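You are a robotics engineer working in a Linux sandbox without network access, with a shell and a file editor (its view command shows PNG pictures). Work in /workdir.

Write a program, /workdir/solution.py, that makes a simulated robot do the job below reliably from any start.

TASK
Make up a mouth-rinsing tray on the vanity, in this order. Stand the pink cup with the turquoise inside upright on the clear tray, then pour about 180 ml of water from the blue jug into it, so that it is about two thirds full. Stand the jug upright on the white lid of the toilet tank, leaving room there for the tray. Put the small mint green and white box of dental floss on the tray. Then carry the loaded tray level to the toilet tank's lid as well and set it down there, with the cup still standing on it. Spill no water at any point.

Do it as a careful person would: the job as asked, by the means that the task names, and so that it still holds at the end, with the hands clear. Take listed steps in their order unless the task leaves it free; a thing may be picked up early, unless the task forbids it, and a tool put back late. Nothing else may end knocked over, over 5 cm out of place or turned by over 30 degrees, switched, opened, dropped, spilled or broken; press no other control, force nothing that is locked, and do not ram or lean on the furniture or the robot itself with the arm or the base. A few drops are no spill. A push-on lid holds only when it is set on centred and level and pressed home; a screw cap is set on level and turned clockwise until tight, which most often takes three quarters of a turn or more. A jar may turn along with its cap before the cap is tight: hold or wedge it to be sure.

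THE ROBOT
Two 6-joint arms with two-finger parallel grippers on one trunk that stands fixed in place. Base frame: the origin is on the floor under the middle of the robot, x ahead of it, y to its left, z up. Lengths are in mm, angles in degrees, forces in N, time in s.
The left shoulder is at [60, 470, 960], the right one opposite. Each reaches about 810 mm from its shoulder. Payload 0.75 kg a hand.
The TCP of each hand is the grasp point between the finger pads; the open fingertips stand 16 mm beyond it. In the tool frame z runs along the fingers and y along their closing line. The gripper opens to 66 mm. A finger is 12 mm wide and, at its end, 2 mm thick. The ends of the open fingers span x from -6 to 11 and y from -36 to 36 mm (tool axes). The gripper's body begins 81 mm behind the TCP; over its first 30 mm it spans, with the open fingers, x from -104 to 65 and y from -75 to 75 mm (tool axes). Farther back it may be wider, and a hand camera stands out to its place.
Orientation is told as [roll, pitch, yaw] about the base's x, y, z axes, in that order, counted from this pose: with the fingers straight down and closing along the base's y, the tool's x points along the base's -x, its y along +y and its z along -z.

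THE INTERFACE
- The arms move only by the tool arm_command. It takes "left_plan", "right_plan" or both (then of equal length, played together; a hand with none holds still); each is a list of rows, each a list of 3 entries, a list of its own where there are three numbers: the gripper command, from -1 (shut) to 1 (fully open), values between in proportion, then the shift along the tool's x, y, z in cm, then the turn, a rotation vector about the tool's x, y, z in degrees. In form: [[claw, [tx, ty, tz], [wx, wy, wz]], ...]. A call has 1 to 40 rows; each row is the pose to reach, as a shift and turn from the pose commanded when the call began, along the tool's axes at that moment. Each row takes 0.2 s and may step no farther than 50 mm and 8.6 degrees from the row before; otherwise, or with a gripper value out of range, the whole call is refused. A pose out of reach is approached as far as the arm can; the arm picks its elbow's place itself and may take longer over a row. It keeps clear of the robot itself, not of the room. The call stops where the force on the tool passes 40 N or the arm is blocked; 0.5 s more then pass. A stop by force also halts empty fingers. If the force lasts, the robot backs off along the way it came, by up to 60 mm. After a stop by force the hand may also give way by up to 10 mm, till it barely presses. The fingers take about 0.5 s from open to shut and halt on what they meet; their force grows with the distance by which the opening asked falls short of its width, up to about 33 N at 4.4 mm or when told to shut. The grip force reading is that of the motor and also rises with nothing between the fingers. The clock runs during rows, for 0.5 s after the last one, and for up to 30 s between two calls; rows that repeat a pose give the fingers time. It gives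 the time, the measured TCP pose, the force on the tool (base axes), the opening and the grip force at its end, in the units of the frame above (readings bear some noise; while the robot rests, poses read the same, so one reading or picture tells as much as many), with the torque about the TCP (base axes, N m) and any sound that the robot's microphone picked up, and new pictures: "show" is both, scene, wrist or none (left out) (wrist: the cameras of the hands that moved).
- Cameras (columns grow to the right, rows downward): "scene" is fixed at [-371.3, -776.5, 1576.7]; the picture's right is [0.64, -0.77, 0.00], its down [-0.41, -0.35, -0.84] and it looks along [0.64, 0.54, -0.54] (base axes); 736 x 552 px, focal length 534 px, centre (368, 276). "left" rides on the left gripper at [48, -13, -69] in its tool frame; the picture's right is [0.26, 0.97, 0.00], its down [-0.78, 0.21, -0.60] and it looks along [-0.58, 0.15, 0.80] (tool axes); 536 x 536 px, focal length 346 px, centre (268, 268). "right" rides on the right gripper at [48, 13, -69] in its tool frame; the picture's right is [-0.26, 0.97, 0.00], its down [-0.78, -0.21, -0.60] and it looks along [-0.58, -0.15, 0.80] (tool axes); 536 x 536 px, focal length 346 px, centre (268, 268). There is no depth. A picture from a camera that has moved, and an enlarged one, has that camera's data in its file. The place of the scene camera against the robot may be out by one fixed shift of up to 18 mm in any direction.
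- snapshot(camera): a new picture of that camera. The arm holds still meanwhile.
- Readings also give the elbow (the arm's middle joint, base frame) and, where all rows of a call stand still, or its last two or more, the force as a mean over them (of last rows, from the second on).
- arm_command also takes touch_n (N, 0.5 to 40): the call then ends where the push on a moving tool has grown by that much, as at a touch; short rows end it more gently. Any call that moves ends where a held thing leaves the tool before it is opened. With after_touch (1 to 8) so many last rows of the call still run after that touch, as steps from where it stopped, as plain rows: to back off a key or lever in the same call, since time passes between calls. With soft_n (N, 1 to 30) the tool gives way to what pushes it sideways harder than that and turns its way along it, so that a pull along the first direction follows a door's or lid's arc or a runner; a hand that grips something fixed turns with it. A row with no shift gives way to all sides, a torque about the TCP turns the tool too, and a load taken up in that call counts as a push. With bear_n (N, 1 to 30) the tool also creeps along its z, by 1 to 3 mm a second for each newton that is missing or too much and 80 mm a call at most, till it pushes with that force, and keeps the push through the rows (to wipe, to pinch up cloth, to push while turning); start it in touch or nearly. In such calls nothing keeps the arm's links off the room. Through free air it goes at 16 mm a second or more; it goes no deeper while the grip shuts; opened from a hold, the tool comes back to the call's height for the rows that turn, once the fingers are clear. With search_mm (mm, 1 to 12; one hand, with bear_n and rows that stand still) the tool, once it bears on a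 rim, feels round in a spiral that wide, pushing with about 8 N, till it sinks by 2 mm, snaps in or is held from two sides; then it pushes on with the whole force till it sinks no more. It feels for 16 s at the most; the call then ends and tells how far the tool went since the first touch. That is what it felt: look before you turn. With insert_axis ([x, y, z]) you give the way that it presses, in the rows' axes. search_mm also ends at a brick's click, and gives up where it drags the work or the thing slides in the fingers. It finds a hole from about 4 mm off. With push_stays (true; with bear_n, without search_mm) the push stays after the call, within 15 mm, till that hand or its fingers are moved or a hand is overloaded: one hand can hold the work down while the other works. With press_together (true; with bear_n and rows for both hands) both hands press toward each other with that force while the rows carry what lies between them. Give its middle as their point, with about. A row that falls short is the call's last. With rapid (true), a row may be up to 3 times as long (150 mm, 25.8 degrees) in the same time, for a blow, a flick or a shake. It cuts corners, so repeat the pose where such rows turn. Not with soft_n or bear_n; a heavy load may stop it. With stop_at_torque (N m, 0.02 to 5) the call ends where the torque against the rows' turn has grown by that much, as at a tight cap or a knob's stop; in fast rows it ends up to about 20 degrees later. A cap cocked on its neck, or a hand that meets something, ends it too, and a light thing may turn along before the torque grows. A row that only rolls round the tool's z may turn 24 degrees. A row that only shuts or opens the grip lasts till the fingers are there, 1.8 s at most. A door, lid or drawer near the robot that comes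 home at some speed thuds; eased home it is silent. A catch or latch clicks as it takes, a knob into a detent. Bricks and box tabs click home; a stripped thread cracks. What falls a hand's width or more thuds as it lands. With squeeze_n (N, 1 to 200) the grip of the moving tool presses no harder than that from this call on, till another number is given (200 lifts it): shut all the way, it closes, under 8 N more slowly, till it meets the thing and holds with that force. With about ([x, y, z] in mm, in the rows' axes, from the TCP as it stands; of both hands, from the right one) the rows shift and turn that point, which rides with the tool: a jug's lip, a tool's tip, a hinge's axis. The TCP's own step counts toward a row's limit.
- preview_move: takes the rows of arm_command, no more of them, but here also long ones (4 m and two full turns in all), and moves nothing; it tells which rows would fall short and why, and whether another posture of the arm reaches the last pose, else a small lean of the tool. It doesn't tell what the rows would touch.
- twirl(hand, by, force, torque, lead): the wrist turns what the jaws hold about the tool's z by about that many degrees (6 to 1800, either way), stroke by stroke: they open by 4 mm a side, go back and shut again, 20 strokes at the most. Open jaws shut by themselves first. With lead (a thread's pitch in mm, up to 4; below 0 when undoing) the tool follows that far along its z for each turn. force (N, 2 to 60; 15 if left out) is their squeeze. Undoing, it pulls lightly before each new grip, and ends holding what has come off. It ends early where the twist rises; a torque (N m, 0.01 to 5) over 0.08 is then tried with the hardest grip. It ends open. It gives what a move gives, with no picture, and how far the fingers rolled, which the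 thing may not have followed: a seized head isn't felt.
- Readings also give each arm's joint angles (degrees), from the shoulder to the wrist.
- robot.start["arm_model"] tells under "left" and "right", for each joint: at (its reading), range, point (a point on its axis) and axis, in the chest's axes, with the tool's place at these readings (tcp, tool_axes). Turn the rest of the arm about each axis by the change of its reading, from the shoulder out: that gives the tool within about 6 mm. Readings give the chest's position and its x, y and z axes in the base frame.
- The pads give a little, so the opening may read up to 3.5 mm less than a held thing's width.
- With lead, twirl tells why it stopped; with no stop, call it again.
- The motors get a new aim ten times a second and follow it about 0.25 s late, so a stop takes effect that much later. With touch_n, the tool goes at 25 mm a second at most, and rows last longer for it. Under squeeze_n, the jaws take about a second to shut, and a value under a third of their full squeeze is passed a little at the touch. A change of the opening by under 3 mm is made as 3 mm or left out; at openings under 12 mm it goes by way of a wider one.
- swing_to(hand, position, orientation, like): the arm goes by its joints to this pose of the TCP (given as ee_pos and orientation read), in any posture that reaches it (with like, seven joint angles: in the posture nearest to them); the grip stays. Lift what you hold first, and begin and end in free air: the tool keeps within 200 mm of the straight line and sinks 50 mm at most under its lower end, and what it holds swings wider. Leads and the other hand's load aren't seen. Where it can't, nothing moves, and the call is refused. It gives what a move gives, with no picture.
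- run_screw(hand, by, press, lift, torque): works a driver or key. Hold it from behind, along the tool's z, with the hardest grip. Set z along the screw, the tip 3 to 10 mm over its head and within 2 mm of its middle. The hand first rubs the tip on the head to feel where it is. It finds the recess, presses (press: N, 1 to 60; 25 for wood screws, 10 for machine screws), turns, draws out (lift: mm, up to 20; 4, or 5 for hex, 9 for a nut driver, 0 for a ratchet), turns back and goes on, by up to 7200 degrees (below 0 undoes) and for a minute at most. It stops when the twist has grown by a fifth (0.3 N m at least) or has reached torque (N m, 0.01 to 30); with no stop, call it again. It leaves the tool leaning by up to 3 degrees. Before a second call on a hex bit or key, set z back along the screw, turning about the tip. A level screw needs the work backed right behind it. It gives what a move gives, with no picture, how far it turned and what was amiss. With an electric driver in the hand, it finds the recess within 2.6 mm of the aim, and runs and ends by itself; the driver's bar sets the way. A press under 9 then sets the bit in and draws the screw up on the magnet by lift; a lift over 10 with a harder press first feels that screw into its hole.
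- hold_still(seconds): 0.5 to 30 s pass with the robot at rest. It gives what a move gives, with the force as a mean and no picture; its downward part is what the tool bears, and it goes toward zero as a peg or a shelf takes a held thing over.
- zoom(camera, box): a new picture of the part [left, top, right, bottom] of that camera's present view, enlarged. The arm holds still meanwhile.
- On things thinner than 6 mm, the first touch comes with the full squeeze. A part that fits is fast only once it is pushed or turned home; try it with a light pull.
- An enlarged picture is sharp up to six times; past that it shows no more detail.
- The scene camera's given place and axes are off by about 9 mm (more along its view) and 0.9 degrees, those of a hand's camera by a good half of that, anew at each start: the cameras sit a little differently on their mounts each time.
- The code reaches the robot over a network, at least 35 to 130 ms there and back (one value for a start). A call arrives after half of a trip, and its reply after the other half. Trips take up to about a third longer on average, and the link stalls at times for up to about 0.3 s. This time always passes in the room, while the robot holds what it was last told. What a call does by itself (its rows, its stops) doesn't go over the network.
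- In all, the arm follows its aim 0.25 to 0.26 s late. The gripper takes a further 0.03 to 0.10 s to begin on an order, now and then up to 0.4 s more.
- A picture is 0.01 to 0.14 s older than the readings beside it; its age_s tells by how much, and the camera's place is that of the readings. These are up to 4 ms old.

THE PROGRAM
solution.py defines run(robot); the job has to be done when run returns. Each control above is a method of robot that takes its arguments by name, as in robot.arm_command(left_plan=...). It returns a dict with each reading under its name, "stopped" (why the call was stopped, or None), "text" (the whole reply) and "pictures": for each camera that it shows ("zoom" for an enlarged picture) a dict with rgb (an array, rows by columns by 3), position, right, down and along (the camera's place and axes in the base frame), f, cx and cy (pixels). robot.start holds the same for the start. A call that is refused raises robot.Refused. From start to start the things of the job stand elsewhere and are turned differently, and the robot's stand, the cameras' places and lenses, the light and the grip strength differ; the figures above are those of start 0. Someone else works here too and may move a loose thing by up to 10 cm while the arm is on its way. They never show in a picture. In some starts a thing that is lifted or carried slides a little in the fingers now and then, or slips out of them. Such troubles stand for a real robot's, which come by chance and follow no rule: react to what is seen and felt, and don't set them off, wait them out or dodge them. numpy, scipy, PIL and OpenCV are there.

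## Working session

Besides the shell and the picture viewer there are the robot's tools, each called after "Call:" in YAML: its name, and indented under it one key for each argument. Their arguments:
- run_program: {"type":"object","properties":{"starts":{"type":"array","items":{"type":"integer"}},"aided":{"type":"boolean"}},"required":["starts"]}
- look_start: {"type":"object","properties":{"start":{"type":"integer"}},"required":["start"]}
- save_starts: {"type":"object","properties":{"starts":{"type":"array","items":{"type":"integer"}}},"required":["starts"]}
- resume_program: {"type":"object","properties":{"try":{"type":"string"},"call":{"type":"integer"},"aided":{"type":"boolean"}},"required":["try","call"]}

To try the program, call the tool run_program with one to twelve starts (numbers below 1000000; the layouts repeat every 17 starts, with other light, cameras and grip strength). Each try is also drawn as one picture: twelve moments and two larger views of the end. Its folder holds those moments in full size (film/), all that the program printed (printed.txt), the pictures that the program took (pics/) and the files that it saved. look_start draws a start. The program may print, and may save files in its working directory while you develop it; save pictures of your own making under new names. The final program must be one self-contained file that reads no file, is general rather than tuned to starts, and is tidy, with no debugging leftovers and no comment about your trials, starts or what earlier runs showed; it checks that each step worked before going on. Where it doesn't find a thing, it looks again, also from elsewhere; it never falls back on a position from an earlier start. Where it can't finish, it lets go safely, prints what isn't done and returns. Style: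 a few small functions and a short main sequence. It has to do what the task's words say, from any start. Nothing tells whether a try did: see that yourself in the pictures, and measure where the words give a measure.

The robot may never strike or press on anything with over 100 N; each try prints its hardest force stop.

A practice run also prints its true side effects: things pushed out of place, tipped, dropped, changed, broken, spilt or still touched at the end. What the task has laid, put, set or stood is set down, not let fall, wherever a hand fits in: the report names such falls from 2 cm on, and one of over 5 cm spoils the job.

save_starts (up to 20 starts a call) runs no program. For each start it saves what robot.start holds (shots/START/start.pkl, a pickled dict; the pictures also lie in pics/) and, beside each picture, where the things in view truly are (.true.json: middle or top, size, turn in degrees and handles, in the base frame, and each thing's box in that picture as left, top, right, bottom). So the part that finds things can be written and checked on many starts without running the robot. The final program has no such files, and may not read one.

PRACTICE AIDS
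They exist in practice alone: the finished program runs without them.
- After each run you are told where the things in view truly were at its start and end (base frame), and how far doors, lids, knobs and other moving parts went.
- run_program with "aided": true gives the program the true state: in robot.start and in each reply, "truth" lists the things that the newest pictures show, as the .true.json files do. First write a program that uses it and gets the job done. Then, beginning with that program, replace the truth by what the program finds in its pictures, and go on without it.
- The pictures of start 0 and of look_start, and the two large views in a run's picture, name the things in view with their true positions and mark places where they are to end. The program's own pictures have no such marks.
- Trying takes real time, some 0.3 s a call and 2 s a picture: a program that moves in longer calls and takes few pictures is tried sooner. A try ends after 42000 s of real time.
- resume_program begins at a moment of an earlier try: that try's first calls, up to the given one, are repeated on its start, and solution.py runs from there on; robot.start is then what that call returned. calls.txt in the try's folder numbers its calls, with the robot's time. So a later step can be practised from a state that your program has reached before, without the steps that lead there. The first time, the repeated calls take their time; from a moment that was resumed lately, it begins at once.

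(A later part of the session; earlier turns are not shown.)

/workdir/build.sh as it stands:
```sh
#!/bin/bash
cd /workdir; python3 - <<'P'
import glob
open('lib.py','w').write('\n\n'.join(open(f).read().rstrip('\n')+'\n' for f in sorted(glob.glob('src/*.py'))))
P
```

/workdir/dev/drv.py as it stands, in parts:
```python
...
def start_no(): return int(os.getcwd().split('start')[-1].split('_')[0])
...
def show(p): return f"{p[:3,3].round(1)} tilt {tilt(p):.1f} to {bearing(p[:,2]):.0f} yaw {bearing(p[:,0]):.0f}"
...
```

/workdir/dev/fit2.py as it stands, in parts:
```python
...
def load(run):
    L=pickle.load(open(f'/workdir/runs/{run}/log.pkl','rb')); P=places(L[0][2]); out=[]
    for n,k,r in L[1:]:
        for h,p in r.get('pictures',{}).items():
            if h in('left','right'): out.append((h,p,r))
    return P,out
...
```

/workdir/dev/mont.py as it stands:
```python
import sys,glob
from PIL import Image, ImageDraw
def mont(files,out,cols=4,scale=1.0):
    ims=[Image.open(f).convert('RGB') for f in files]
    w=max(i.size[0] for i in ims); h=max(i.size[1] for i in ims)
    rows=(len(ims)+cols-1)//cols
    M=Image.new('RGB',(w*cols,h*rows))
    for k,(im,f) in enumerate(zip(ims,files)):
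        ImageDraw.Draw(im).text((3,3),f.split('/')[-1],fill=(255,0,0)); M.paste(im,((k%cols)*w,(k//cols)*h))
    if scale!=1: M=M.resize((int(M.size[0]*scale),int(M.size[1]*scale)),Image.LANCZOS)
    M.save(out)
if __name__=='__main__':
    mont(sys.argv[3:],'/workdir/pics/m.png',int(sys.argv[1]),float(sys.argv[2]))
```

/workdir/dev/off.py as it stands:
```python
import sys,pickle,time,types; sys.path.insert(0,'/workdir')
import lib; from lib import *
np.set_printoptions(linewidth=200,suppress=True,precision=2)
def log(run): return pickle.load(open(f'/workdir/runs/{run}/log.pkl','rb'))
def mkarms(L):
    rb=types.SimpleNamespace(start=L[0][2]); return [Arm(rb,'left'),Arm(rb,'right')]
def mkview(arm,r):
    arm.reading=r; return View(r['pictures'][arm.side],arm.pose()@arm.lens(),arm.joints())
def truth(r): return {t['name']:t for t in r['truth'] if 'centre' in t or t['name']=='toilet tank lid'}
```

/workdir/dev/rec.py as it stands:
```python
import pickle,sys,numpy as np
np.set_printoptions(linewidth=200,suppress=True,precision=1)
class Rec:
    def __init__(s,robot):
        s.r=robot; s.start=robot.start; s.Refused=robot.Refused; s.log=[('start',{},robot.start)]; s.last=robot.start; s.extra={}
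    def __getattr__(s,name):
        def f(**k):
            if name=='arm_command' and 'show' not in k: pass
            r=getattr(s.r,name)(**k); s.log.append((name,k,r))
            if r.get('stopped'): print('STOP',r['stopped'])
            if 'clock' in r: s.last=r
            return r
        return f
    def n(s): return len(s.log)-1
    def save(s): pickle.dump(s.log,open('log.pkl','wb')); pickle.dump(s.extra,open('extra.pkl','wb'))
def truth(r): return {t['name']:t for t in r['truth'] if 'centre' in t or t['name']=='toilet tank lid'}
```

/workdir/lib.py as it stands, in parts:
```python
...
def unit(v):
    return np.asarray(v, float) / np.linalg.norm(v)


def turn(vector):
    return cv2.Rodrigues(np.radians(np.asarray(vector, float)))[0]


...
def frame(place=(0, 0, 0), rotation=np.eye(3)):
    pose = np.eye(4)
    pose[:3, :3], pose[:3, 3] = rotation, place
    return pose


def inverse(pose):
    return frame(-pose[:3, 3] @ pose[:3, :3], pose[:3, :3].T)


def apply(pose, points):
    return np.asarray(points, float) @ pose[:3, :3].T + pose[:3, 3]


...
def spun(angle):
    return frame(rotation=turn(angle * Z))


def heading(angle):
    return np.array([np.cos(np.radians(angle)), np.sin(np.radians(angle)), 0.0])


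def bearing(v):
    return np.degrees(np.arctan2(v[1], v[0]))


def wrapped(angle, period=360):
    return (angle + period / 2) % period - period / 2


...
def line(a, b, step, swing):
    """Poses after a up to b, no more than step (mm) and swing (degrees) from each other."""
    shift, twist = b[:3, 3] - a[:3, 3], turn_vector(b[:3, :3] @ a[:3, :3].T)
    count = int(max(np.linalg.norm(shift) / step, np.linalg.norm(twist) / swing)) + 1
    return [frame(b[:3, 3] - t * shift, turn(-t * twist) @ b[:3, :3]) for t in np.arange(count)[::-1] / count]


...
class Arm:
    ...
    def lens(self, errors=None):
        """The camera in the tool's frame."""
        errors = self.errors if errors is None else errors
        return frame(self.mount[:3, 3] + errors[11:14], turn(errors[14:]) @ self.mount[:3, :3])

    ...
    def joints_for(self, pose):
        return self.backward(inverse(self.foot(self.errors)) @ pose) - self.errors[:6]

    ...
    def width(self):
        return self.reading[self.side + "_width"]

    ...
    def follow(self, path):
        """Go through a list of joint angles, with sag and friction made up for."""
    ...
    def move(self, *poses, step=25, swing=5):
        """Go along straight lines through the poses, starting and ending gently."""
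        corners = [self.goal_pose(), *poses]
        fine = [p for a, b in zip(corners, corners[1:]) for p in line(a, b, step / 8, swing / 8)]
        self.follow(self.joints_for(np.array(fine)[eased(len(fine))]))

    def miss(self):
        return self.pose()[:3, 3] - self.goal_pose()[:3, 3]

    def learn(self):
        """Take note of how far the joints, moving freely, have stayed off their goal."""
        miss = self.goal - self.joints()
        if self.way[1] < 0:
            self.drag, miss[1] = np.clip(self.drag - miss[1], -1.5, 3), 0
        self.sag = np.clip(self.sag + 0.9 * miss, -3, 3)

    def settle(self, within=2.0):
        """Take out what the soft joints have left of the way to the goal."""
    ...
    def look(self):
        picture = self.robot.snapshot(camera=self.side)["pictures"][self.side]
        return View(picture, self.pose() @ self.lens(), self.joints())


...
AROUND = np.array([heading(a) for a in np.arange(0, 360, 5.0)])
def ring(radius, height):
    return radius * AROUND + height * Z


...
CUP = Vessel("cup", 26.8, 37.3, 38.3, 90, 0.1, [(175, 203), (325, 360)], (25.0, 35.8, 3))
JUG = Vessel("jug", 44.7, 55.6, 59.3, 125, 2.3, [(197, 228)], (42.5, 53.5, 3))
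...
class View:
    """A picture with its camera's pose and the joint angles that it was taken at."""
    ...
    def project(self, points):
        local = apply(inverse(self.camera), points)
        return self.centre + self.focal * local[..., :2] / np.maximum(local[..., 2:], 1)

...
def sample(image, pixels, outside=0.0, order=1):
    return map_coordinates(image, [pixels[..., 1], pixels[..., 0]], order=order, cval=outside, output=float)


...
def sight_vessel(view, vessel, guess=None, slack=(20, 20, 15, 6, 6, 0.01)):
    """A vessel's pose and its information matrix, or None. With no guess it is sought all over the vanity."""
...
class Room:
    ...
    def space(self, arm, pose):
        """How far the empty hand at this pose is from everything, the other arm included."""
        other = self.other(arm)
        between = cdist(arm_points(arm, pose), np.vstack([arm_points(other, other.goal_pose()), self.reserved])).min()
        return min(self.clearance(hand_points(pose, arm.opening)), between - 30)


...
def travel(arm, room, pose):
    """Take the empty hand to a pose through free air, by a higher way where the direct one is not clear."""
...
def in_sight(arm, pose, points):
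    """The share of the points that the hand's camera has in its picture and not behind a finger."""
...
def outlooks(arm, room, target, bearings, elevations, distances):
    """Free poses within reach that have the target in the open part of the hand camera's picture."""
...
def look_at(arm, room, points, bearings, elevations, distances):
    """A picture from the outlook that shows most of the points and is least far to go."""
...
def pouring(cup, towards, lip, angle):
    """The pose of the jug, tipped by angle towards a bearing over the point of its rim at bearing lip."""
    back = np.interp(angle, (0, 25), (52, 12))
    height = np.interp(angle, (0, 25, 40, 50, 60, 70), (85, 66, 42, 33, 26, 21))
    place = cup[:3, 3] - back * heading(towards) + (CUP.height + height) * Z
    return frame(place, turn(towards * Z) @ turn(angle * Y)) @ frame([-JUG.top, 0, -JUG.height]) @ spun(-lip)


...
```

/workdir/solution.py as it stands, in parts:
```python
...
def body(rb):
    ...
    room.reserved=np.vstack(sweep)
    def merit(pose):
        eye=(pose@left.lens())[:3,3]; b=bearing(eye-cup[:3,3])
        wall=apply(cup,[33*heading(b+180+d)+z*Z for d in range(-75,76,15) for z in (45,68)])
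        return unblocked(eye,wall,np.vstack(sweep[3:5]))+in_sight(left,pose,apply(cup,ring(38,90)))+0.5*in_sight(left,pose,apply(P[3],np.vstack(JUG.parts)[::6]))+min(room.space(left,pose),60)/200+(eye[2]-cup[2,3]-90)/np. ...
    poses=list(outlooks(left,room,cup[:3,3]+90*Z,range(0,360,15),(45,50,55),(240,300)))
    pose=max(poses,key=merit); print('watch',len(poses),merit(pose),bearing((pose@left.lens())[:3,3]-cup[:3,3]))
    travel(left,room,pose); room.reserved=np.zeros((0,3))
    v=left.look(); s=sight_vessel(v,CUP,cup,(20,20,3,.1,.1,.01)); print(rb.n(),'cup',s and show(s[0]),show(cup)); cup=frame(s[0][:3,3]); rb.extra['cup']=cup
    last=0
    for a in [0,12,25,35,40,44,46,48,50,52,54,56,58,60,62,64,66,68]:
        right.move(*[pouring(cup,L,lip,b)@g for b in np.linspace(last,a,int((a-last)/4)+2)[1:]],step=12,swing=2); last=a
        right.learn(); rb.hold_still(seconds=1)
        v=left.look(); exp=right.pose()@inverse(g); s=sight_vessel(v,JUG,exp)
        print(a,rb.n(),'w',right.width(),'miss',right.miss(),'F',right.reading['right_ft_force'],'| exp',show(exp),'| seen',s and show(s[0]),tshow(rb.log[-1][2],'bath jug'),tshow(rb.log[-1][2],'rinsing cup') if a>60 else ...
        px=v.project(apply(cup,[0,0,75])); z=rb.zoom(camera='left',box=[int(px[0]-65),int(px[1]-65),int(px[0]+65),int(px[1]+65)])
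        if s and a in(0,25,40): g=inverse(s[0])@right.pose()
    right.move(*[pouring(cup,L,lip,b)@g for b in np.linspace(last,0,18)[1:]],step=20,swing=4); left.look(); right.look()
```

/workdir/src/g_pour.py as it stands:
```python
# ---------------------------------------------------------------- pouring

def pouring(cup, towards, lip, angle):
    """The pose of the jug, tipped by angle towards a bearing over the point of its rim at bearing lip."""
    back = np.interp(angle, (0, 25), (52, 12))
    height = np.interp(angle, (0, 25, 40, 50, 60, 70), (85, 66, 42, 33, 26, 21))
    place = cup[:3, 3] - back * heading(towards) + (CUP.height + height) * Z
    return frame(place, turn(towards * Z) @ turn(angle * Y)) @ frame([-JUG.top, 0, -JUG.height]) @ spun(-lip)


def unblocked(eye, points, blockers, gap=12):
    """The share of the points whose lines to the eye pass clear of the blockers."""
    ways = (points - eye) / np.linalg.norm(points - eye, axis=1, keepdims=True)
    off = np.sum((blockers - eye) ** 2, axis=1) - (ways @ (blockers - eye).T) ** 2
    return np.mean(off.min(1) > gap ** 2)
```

View /workdir/pics/m1.png

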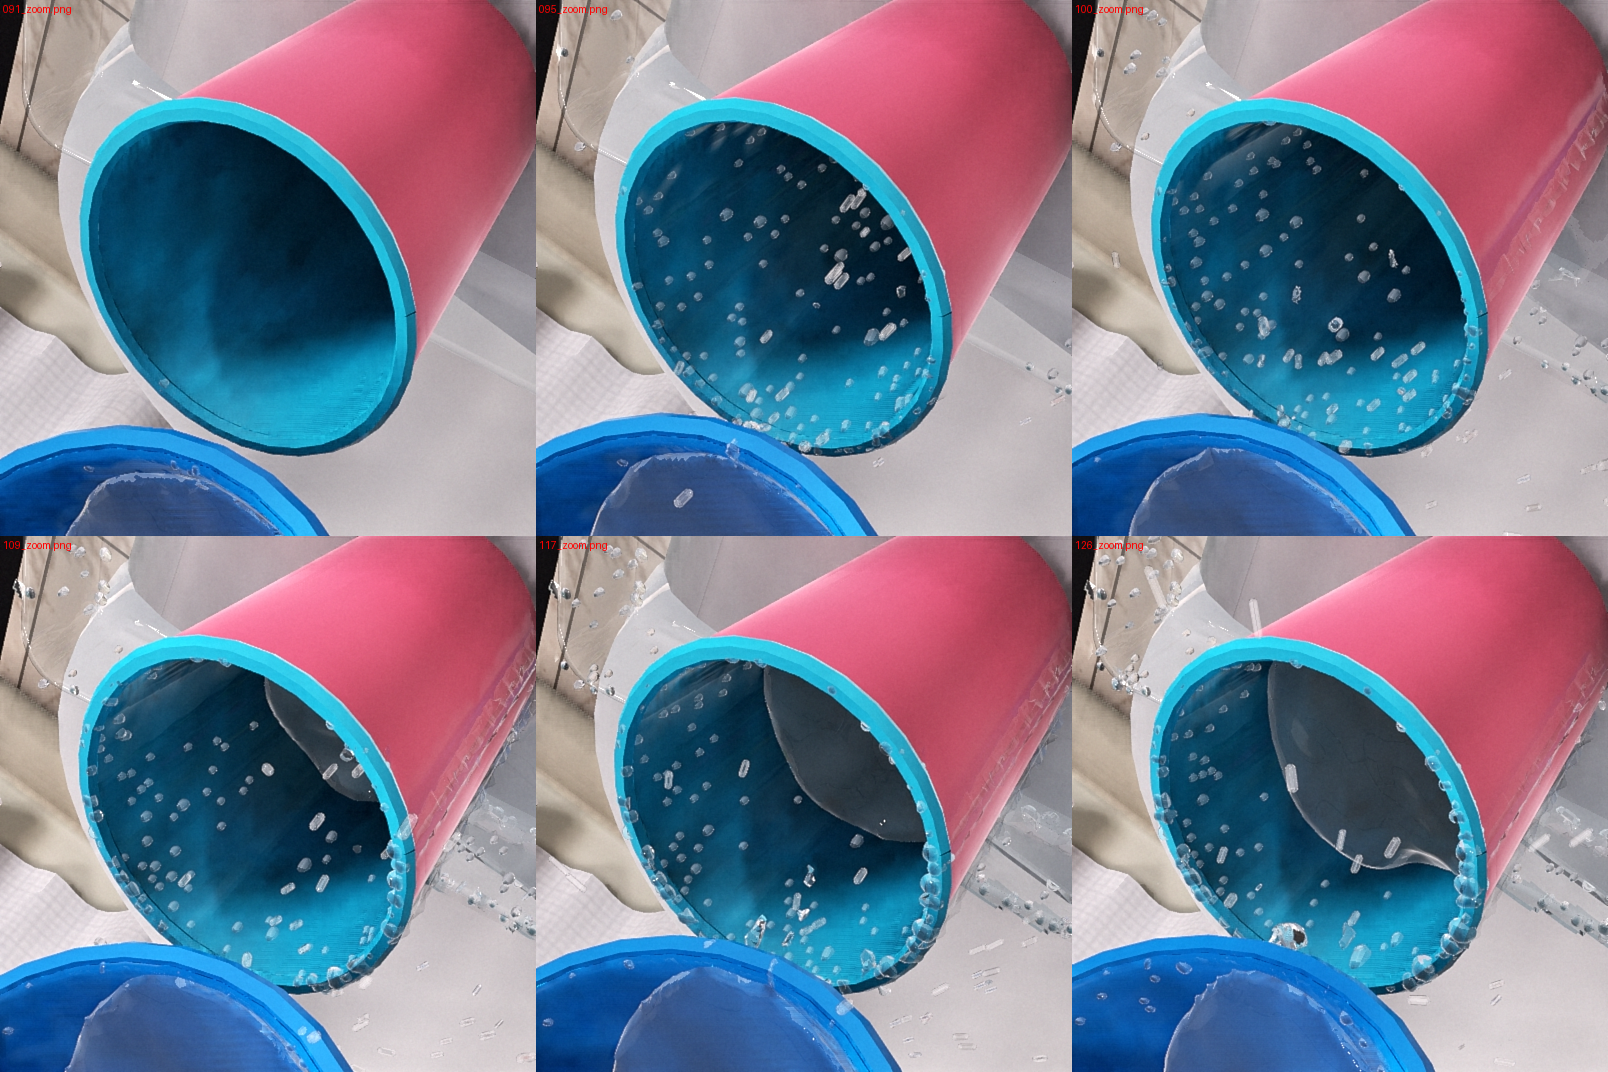

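View /workdir/pics/m.png

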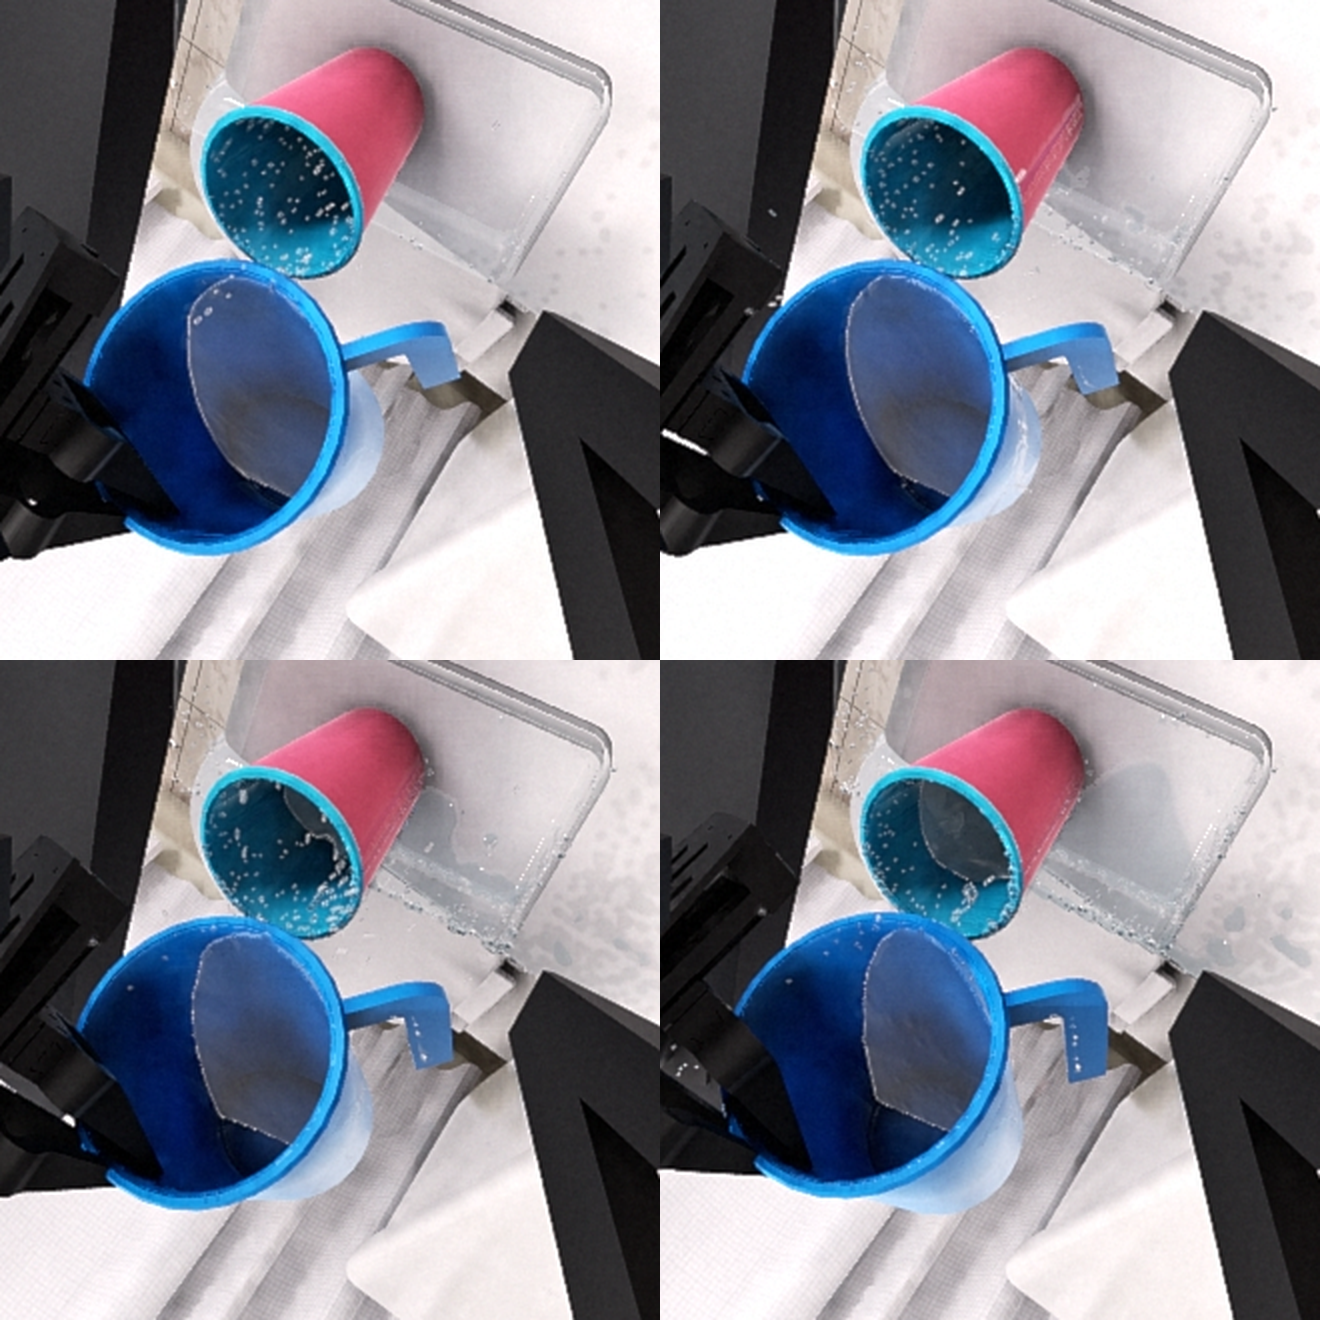

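```bash
cd /workdir && cat >> dev/drv.py <<'E'
def ckpt(rb,room,name,**k):
    for a in(room.left,room.right): a.robot=None
    pickle.dump((room,k),open(f'/workdir/dev/state/{start_no()}_{name}.pkl','wb'))
    for a in(room.left,room.right): a.robot=rb
    print('CKPT',name,'call',rb.n())
def restore(rb,name):
    room,k=pickle.load(open(f'/workdir/dev/state/{start_no()}_{name}.pkl','rb'))
    for a in(room.left,room.right): a.robot=rb
    return room,k
def vpts(v): return np.vstack([ring(r,z)[::6] for r,z in zip(np.linspace(v.foot,v.rim,4),np.linspace(0,v.height,4))])
def zoomat(rb,v,side,p,half):
    px=np.clip(v.project(p),half,535-half); return rb.zoom(camera=side,box=[int(px[0]-half),int(px[1]-half),int(px[0]+half),int(px[1]+half)])
E
cp solution.py dev/s010.py
python3 - <<'E'
s=open('/workdir/solution.py').read()
i=s.index("    def merit(pose):")
s=s[:i]+'''    def merit(pose):
        eye=(pose@left.lens())[:3,3]; b=bearing(eye-cup[:3,3])
        return -abs(abs(wrapped(b-L))-90)/60+in_sight(left,pose,apply(cup,ring(38,90)))+0.5*in_sight(left,pose,apply(P[3],np.vstack(JUG.parts)[::6]))+min(room.space(left,pose),60)/200-(eye[2]-cup[2,3]-90)/np.linalg.norm(eye-cup[:3,3]-90*Z)
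    poses=list(outlooks(left,room,cup[:3,3]+90*Z,range(0,360,15),(10,15,20,25,30),(200,240,300)))
    pose=max(poses,key=merit); print('watch',len(poses),merit(pose),(pose@left.lens())[:3,3]-cup[:3,3]-90*Z)
    travel(left,room,pose); room.reserved=np.zeros((0,3))
    v=left.look(); s=sight_vessel(v,CUP,cup,(20,20,10,.1,.1,.01)); print(rb.n(),'cup',s and show(s[0]),show(cup)); cup=frame(s[0][:3,3])
    last=0
    for a in [25,40,47]:
        right.move(*[pouring(cup,L,lip,b)@g for b in np.linspace(last,a,int((a-last)/4)+2)[1:]],step=12,swing=2); last=a
        right.learn()
        v=left.look(); exp=right.pose()@inverse(g); s=sight_vessel(v,JUG,exp)
        print(a,rb.n(),'w',right.width(),'miss',right.miss(),'| exp',show(exp),'| seen',s and show(s[0]))
        if s: g=inverse(s[0])@right.pose()
    ckpt(rb,room,'side',cup=cup,L=L,lip=lip,g=g,v=v)
    right.move(*[pouring(cup,L,lip,b)@g for b in (50,53,56,59)],step=12,swing=2)
    for k in range(12):
        zoomat(rb,v,'left',apply(cup,[0,0,100]),70); print(rb.last['clock']); time.sleep(0.15)
'''
open('/workdir/solution.py','w').write(s)
E
```

```text
(no output)
```

Call:
run_program:
  starts: [2]
  aided: true

```text
start 2: the program ran to its end; ended at 101 s after 54 calls; force stops 0; side effects: bath jug tipped; spilled 8 ml or g; bath jug is still touched; something was spilt; picture: runs/011_start2/film.png
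truly, at the start (base frame, mm): rinsing cup middle [271.0, 169.0, 825.0], turned 48.0 degrees; clear tray top [290.0, -47.0, 783.0], turned -168.0 degrees; bath jug middle [519.0, -13.0, 843.0], turned 77.0 degrees; toilet tank lid top [676.0, -493.0, 720.0], turned -90.0 degrees; dental floss box middle [263.0, 295.0, 798.0], turned 135.0 degrees; clear tray middle [290.0, -47.0, 794.0], turned -168.0 degrees; floss box lid middle [263.0, 295.0, 822.0], turned to -0.0 degrees (shut 0.0, open 140.0); nail remover bottle cap middle [656.0, -19.0, 906.0], turned -90.0 degrees; serum bottle cap middle [687.0, -21.0, 947.0], turned -90.0 degrees
truly, at the end (base frame, mm): rinsing cup middle [294.0, -56.0, 829.0], turned 33.0 degrees; clear tray top [290.0, -47.0, 783.0], turned -168.0 degrees; bath jug middle [355.0, -124.0, 906.0], turned 52.0 degrees; toilet tank lid top [676.0, -493.0, 720.0], turned -90.0 degrees; clear tray middle [290.0, -47.0, 794.0], turned -168.0 degrees; nail remover bottle cap middle [656.0, -19.0, 906.0], turned -90.0 degrees; face wash tube middle [663.0, 42.0, 869.0], turned -98.0 degrees; nail remover bottle middle [656.0, -19.0, 847.0], turned -90.0 degrees; tea tree oil bottle cap middle [670.0, -64.0, 924.0], turned -90.0 degrees; serum bottle cap middle [687.0, -21.0, 947.0], turned -90.0 degrees; serum bottle middle [687.0, -21.0, 870.0], turned -90.0 degrees; tea tree oil bottle middle [670.0, -64.0, 856.0], turned -90.0 degrees; argan oil bottle cap middle [666.0, -108.0, 941.0], turned -90.0 degrees; argan oil bottle middle [666.0, -108.0, 872.0], turned -90.0 degrees; body mist can middle [726.0, 55.0, 893.0], turned -110.0 degrees; toiletry basket middle [699.0, -29.0, 839.0], turned -88.0 degrees
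truly, parts that move: floss box lid turns from 0 (shut) to 140 (open) degrees: -0 at the start, -0 to -0 on the way, -0 at the end; basin stopper slides from 0 (shut) to 10 (open) mm: 0 at the start, 0 to 0 on the way, 0 at the end; basin cold tap turns from 0 (shut) to 80 (open) degrees: 0 at the start, 0 to 0 on the way, 0 at the end
cup width 2.5
plan 25.491022786727314 119.99999999999999 49.00716153075402 -150.99283846924598 [[42.0, 39.0, 67.0, -10.0, 50.0, -152.0], [42.0, 37.0, 62.0, -10.0, 57.0, -153.0], [49.0, -0.0, 118.0, -20.0, 41.0, -132.0], [49.0, -0.0, 117.0, -19.0, 42.0, -132.0], [66.0, 9.0, 104.0, -43.0, 67.0, -114.0], [74.0, 19.0, 97.0, -55.0, 83.0, -113.0], [78.0, 27.0, 91.0, -63.0, 95.0, -116.0], [81.0, 35.0, 84.0, -72.0, 107.0, -122.0]]
24 jug seen [515.8 -30.3 780.5] tilt 0.0 to -120 yaw 77 [514.3 -33.5 780. ] tilt 0.0 to 0 yaw 77
width 4.3 {'centre': [520.0, -11.0, 843.0], 'yaw': 77.0, 'tilt': 0, 'foot_top_z': [780.0, 905.0]}
miss [ -1.   -1.  -14.4] 4.3
watch 500 1.2430184889997362 [167.1 167.1  41.7]
35 cup [295.5 -51.9 784.9] tilt 0.0 to 92 yaw 0 [294.2 -53.4 784.9] tilt 0.0 to 0 yaw 0
25 37 w 4.3 miss [-2.  -2.  -6.8] | exp [ 348.2 -154.6  843.9] tilt 24.7 to 117 yaw 68 | seen [ 345.3 -151.3  845. ] tilt 24.3 to 116 yaw 68
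40 39 w 3.6 miss [-0.6  0.1 -2. ] | exp [ 361.8 -169.1  854.9] tilt 40.0 to 119 yaw 63 | seen [ 362.4 -159.6  854.7] tilt 35.7 to 123 yaw 66
47 41 w 3.6 miss [-0.1  0.7 -0.6] | exp [ 366.2 -172.3  865.1] tilt 46.5 to 121 yaw 61 | seen [ 366.7 -170.7  865.6] tilt 46.2 to 121 yaw 61
CKPT side call 41
98.8
98.8
98.8
98.8
98.8
98.8
98.8
98.8
98.8
98.8
98.8
98.8
```

```bash
cd /workdir && python3 dev/mont.py 4 0.75 runs/011_start2/pics/*zoom.png; tail -16 runs/011_start2/calls.txt
```

```text
39 93.1 s snapshot
40 95.9 s arm_command
41 96.0 s snapshot
42 98.8 s arm_command
43 98.9 s zoom
44 99.1 s zoom
45 99.4 s zoom
46 99.6 s zoom
47 99.8 s zoom
48 100.0 s zoom
49 100.2 s zoom
50 100.4 s zoom
51 100.6 s zoom
52 100.8 s zoom
53 101.1 s zoom
54 101.3 s zoom
```

View /workdir/pics/m.png

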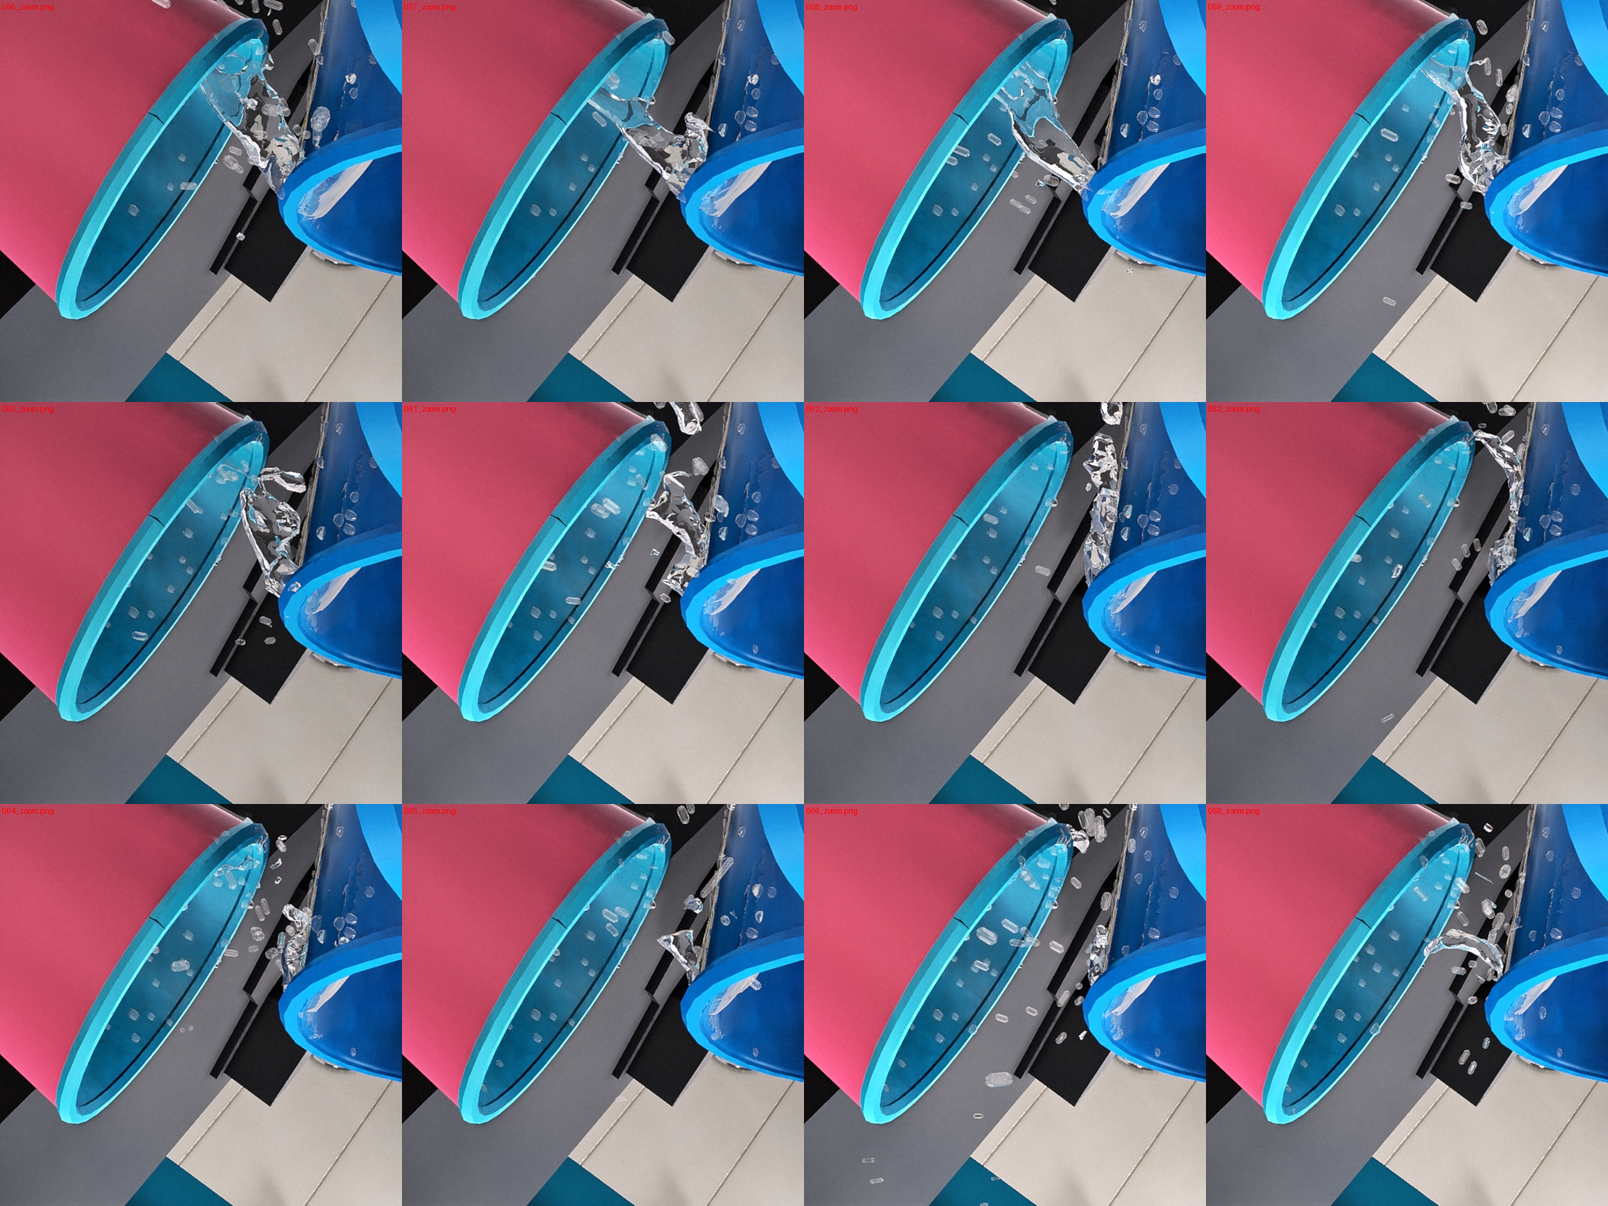

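```bash
cd /workdir && cat > dev/vol.py <<'E'
import sys; sys.path[:0]=['/workdir/dev']
from drv import *
def held(angle,v=JUG):
    r0,r1,z0=v.inside
    z=np.linspace(z0,v.height,200); r=np.linspace(r0,r1,200)
    a=np.radians(angle); x=np.clip((r1-(v.height-z)/max(np.tan(a),1e-6))/r,-1,1)
    return np.trapezoid(r*r*(np.arccos(x)-x*np.sqrt(1-x*x)),z)/1000
def upto(v,h):
    r0,r1,z0=v.inside; r=np.interp(h,(z0,v.height),(r0,r1)); return np.pi*(h-z0)*(r0*r0+r0*r+r*r)/3000
if __name__=='__main__':
    for a in range(0,91,5): print(a,round(held(a)))
    for h in range(40,126,5): print(h,round(upto(JUG,h)),round(upto(CUP,min(h,90))))
E
python3 dev/vol.py | paste - - - - - -
cat > solution.py <<'E'
import sys,json
sys.path[:0]=['/workdir','/workdir/dev']
from drv import *
def run(robot):
    rb=Rec(robot)
    try: body(rb)
    finally: rb.save()
def pose(cup,L,lip,a,ahead,gap=5):
    slope=np.radians(max(85-a,8))
    h=(38.3+ahead)*np.tan(slope)+gap/np.cos(slope)
    return frame(cup[:3,3]+ahead*heading(L)+(90+h)*Z,turn(L*Z)@turn(a*Y))@frame([-JUG.top,0,-JUG.height])@spun(-lip)
def body(rb):
    Q=json.load(open('/workdir/dev/state/queue.json')); e=Q.pop(0); json.dump(Q,open('/workdir/dev/state/queue.json','w')); print(e)
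    room,k=restore(rb,'side'); left,right=room.left,room.right; cup,L,lip,g,v=[k[n] for n in('cup','L','lip','g','v')]
    P=lambda a:pose(cup,L,lip,a,e['ahead'],e.get('gap',5))@g
    right.move(P(47),step=8); right.settle(1)
    s=sight_vessel(left.look(),JUG,right.pose()@inverse(g)); print('seen',show(s[0]),'want',show(P(47)@inverse(g)))
    if e.get('film'):
        right.follow([right.joints_for(P(a)) for a in e['film']])
        for _ in range(3): zoomat(rb,v,'left',apply(cup,[0,0,100]),70)
    right.follow([right.joints_for(P(a)) for a in e['angles']])
    zoomat(rb,v,'left',apply(cup,[0,0,100]),70)
    right.move(*[pouring(cup,L,lip,b)@g for b in (35,25,12,0)],step=20,swing=4)
    v=look_at(left,room,apply(cup,ring(38,90)),(60,75,90),(55,),(220,)); s=sight_vessel(v,CUP,cup); print(show(s[0])); rb.extra['cup']=s[0]; rb.extra['cam']=v.camera
    zoomat(rb,v,'left',apply(cup,[0,0,80]),80)
E
echo '[{"ahead":5,"angles":[53,60,62,63,64,65,66,67,68,69,70,71,72,64,56,48,44]},{"ahead":14,"angles":[53,60,62,63,64,65,66,67,68,69,70,71,72,64,56,48,44]}]' > dev/state/queue.json
```

```text
0 884	5 845	10 804	15 763	20 720	25 676
30 630	35 580	40 525	45 464	50 395	55 317
60 240	65 170	70 110	75 59	80 21	85 0
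90 0	40 227 87	45 260 101	50 294 115	55 329 131	60 364 147
65 400 163	70 437 180	75 474 198	80 512 216	85 551 235	90 590 255
95 631 255	100 671 255	105 713 255	110 755 255	115 799 255	120 842 255
125 887 255					
```

Call:
resume_program:
  try: "011_start2"
  call: 41
  aided: true

```text
start 2: the program ran to its end; ended at 110 s after 8 calls; force stops 0; side effects: bath jug is still touched; picture: runs/012_start2/film.png
truly, at the start (base frame, mm): rinsing cup middle [271.0, 169.0, 825.0], turned 48.0 degrees; clear tray top [290.0, -47.0, 783.0], turned -168.0 degrees; bath jug middle [519.0, -13.0, 843.0], turned 77.0 degrees; toilet tank lid top [676.0, -493.0, 720.0], turned -90.0 degrees; dental floss box middle [263.0, 295.0, 798.0], turned 135.0 degrees; clear tray middle [290.0, -47.0, 794.0], turned -168.0 degrees; floss box lid middle [263.0, 295.0, 822.0], turned to -0.0 degrees (shut 0.0, open 140.0); nail remover bottle cap middle [656.0, -19.0, 906.0], turned -90.0 degrees; serum bottle cap middle [687.0, -21.0, 947.0], turned -90.0 degrees
truly, at the end (base frame, mm): rinsing cup middle [294.0, -56.0, 829.0], turned 33.0 degrees; bath jug middle [360.0, -128.0, 903.0], turned 67.0 degrees; toilet tank lid top [676.0, -493.0, 720.0], turned -90.0 degrees; dental floss box middle [263.0, 295.0, 798.0], turned 135.0 degrees; clear tray middle [290.0, -47.0, 794.0], turned -168.0 degrees; floss box lid middle [263.0, 295.0, 822.0], turned to -0.0 degrees (shut 0.0, open 140.0); argan oil bottle cap middle [666.0, -108.0, 941.0], turned -90.0 degrees; argan oil bottle middle [666.0, -108.0, 872.0], turned -90.0 degrees; tea tree oil bottle cap middle [670.0, -64.0, 924.0], turned -90.0 degrees; nail remover bottle cap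 middle [656.0, -19.0, 906.0], turned -90.0 degrees; aloe gel bottle cap middle [702.0, -119.0, 967.0], turned -90.0 degrees; tea tree oil bottle middle [670.0, -64.0, 856.0], turned -90.0 degrees; aloe gel bottle middle [702.0, -119.0, 880.0], turned -90.0 degrees; nail remover bottle middle [656.0, -19.0, 847.0], turned -90.0 degrees; face wash tube middle [663.0, 42.0, 869.0], turned -98.0 degrees; serum bottle cap middle [687.0, -21.0, 947.0], turned -90.0 degrees
truly, parts that move: floss box lid turns from 0 (shut) to 140 (open) degrees: -0 at the start, -0 to -0 on the way, -0 at the end; basin stopper slides from 0 (shut) to 10 (open) mm: 0 at the start, 0 to 0 on the way, 0 at the end; basin cold tap turns from 0 (shut) to 80 (open) degrees: 0 at the start, 0 to 0 on the way, 0 at the end; basin hot tap turns from 0 (shut) to 80 (open) degrees: 0 at the start, 0 to 0 on the way, 0 at the end
{'ahead': 5, 'angles': [53, 60, 62, 63, 64, 65, 66, 67, 68, 69, 70, 71, 72, 64, 56, 48, 44]}
seen [ 357.2 -160.9  870.3] tilt 47.5 to 119 yaw 60 want [ 357.7 -159.6  870.5] tilt 47.0 to 120 yaw 61
[294.2 -53.4 785.3] tilt 0.4 to 92 yaw 0
```

Call:
resume_program:
  try: "011_start2"
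  call: 41
  aided: true

```text
start 2: the program ran to its end; ended at 111 s after 8 calls; force stops 0; side effects: bath jug is still touched; picture: runs/013_start2/film.png
truly, at the start (base frame, mm): rinsing cup middle [271.0, 169.0, 825.0], turned 48.0 degrees; clear tray top [290.0, -47.0, 783.0], turned -168.0 degrees; bath jug middle [519.0, -13.0, 843.0], turned 77.0 degrees; toilet tank lid top [676.0, -493.0, 720.0], turned -90.0 degrees; dental floss box middle [263.0, 295.0, 798.0], turned 135.0 degrees; clear tray middle [290.0, -47.0, 794.0], turned -168.0 degrees; floss box lid middle [263.0, 295.0, 822.0], turned to -0.0 degrees (shut 0.0, open 140.0); nail remover bottle cap middle [656.0, -19.0, 906.0], turned -90.0 degrees; serum bottle cap middle [687.0, -21.0, 947.0], turned -90.0 degrees
truly, at the end (base frame, mm): rinsing cup middle [294.0, -56.0, 829.0], turned 33.0 degrees; bath jug middle [360.0, -128.0, 904.0], turned 67.0 degrees; toilet tank lid top [676.0, -493.0, 720.0], turned -90.0 degrees; dental floss box middle [263.0, 295.0, 798.0], turned 135.0 degrees; clear tray middle [290.0, -47.0, 794.0], turned -168.0 degrees; floss box lid middle [263.0, 295.0, 822.0], turned to -0.0 degrees (shut 0.0, open 140.0); argan oil bottle cap middle [666.0, -108.0, 941.0], turned -90.0 degrees; argan oil bottle middle [666.0, -108.0, 872.0], turned -90.0 degrees; tea tree oil bottle cap middle [670.0, -64.0, 924.0], turned -90.0 degrees; nail remover bottle cap middle [656.0, -19.0, 906.0], turned -90.0 degrees; aloe gel bottle cap middle [702.0, -119.0, 967.0], turned -90.0 degrees; tea tree oil bottle middle [670.0, -64.0, 856.0], turned -90.0 degrees; aloe gel bottle middle [702.0, -119.0, 880.0], turned -90.0 degrees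; nail remover bottle middle [656.0, -19.0, 847.0], turned -90.0 degrees; face wash tube middle [663.0, 42.0, 869.0], turned -98.0 degrees; serum bottle cap middle [687.0, -21.0, 947.0], turned -90.0 degrees
truly, parts that move: floss box lid turns from 0 (shut) to 140 (open) degrees: -0 at the start, -0 to -0 on the way, -0 at the end; flush lever turns from 0 (shut) to 35 (open) degrees: -0 at the start, -0 to -0 on the way, -0 at the end
{'ahead': 14, 'angles': [53, 60, 62, 63, 64, 65, 66, 67, 68, 69, 70, 71, 72, 64, 56, 48, 44]}
seen [ 353.6 -151.9  877.3] tilt 47.1 to 120 yaw 61 want [ 353.2 -151.8  877.6] tilt 47.0 to 120 yaw 61
[294.4 -53.2 785.1] tilt 0.4 to 78 yaw -0
```

```bash
cd /workdir && cat dev/state/queue.json; python3 dev/mont.py 3 0.9 runs/012_start2/pics/*zoom.png $(ls runs/012_start2/pics/*left.png | tail -1) runs/013_start2/pics/*zoom.png $(ls runs/013_start2/pics/*left.png | tail -1)
```

```text
[]
```

View /workdir/pics/m.png

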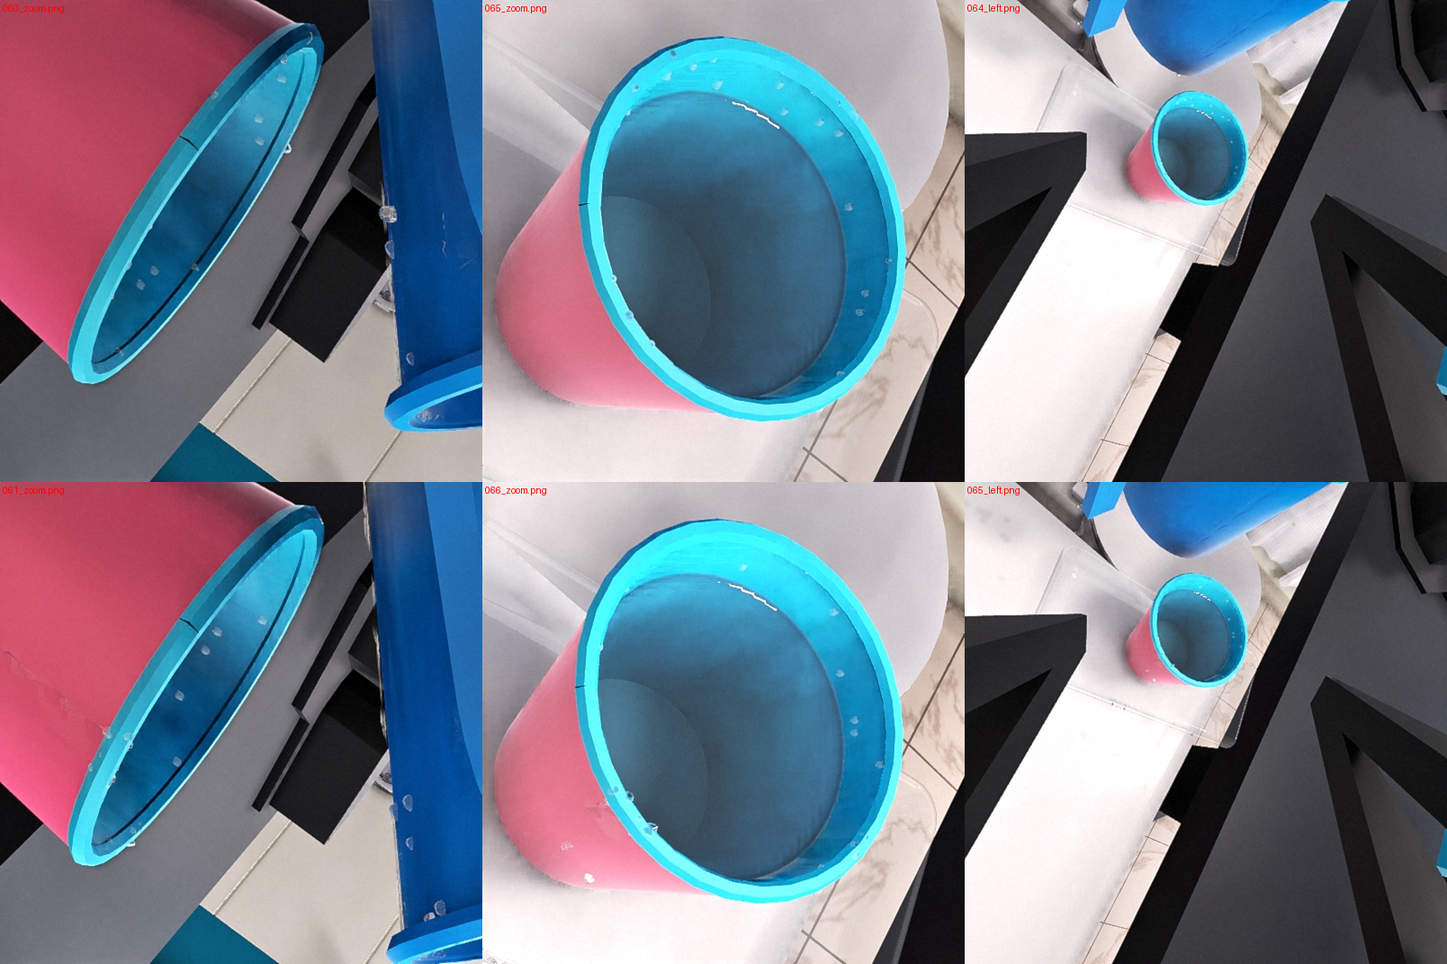

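```bash
cd /workdir && cat >> src/g_pour.py <<'E'


def bore(vessel, height):
    bottom, top, floor = vessel.inside
    return np.interp(height, (floor, vessel.height), (bottom, top))


def volume(vessel, level):
    """The water (ml) in an upright vessel that is filled to a level."""
    heights = np.linspace(vessel.inside[2], level, 100)
    return np.pi * np.mean(bore(vessel, heights) ** 2) * np.ptp(heights) / 1000


def capacity(angle):
    """The water (ml) that the jug keeps when it is tipped by an angle."""
    heights = np.linspace(JUG.inside[2], JUG.height, 100)
    radii = bore(JUG, heights)
    chord = np.clip((radii[-1] - (JUG.height - heights) / np.tan(np.radians(angle))) / radii, -1, 1)
    return np.mean(radii ** 2 * (np.arccos(chord) - chord * np.sqrt(1 - chord ** 2))) * np.ptp(heights) / 1000


def water_in(view, vessel, pose):
    """The water (ml) in an upright vessel, by the line on its far wall where grey begins; None with no such line."""
    heights = np.arange(vessel.height - 6, 20, -0.25)
    wall = bore(vessel, heights)[:, None, None] * AROUND + heights[:, None, None] * Z
    eye = apply(inverse(pose), view.camera[:3, 3])
    mouth = wall + (eye - wall) * (vessel.height - wall[..., 2:]) / (eye[2] - wall[..., 2:])
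    open_to_view = np.linalg.norm(mouth[..., :2], axis=2) < vessel.inside[1] - 3
    grey = (view.rgb[..., 0] + 3) / (view.rgb.max(2) + 10)
    steps = gaussian_filter1d(sample(grey, view.project(apply(pose, wall))), 4, axis=0, order=1) * 10
    scores = (steps.clip(-0.15, 0.15) * open_to_view).sum(1) / np.maximum(open_to_view.sum(1), 14)
    print('level', heights[scores.argmax()], scores.max().round(3), np.sort(scores[abs(heights - heights[scores.argmax()]) > 4])[-1].round(3))
    return volume(vessel, heights[scores.argmax()]) if scores.max() > 0.04 else None
E
./build.sh; cat > dev/t_level.py <<'E'
import sys; sys.path[:0]=['/workdir/dev']
from off import *
for run in ('012_start2','013_start2'):
    L=log(run); ex=pickle.load(open(f'/workdir/runs/{run}/extra.pkl','rb'))
    for p in (L[-2][2]['pictures']['left'],L[-1][2]['pictures']['zoom']):
        print(run,water_in(View(p,ex['cam']),CUP,ex['cup']))
for run in ('004_start1','004_start4','005_start2','005_start15'):
    L=log(run); arms=mkarms(L); print(run)
    for n,k,r in L[1:]:
        if n=='snapshot' and k['camera']!='scene':
            a=arms[k['camera']=='right']; v=mkview(a,r); s=sight_vessel(v,JUG)
            if s:
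                d=apply(inverse(s[0]),v.camera[:3,3])-125*Z
                print('  el %.0f d %.0f'%(np.degrees(np.arcsin(unit(d)[2])),np.linalg.norm(d)),end=' '); w=water_in(v,JUG,s[0])
E
python3 dev/t_level.py
```

```text
level 74.5 0.126 0.021
012_start2 196.16166871511453
level 73.75 0.137 0.013
012_start2 193.46425794911138
level 74.5 0.13 0.017
013_start2 196.16166871511453
level 74.25 0.141 0.016
013_start2 195.26088022583167
004_start1
004_start4
005_start2Traceback (most recent call last):
  File "/workdir/dev/t_level.py", line 11, in <module>
    a=arms[k['camera']=='right']; v=mkview(a,r); s=sight_vessel(v,JUG)
                                    ~~~~~~^^^^^
  File "/workdir/dev/off.py", line 8, in mkview
    arm.reading=r; return View(r['pictures'][arm.side],arm.pose()@arm.lens(),arm.joints())
                                                       ~~~~~~~~^^
  File "/workdir/lib.py", line 179, in pose
    return self.pose_at(self.joints())
                        ~~~~~~~~~~~^^
  File "/workdir/lib.py", line 176, in joints
    return self.backward(self.read_pose())
                         ~~~~~~~~~~~~~~^^
  File "/workdir/lib.py", line 172, in read_pose
    rotation = Rotation.from_euler("xyz", self.reading[self.side + "_orientation"], degrees=True)
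                                          ~~~~~~~~~~~~^^^^^^^^^^^^^^^^^^^^^^^^^^^^
KeyError: 'left_orientation'
```

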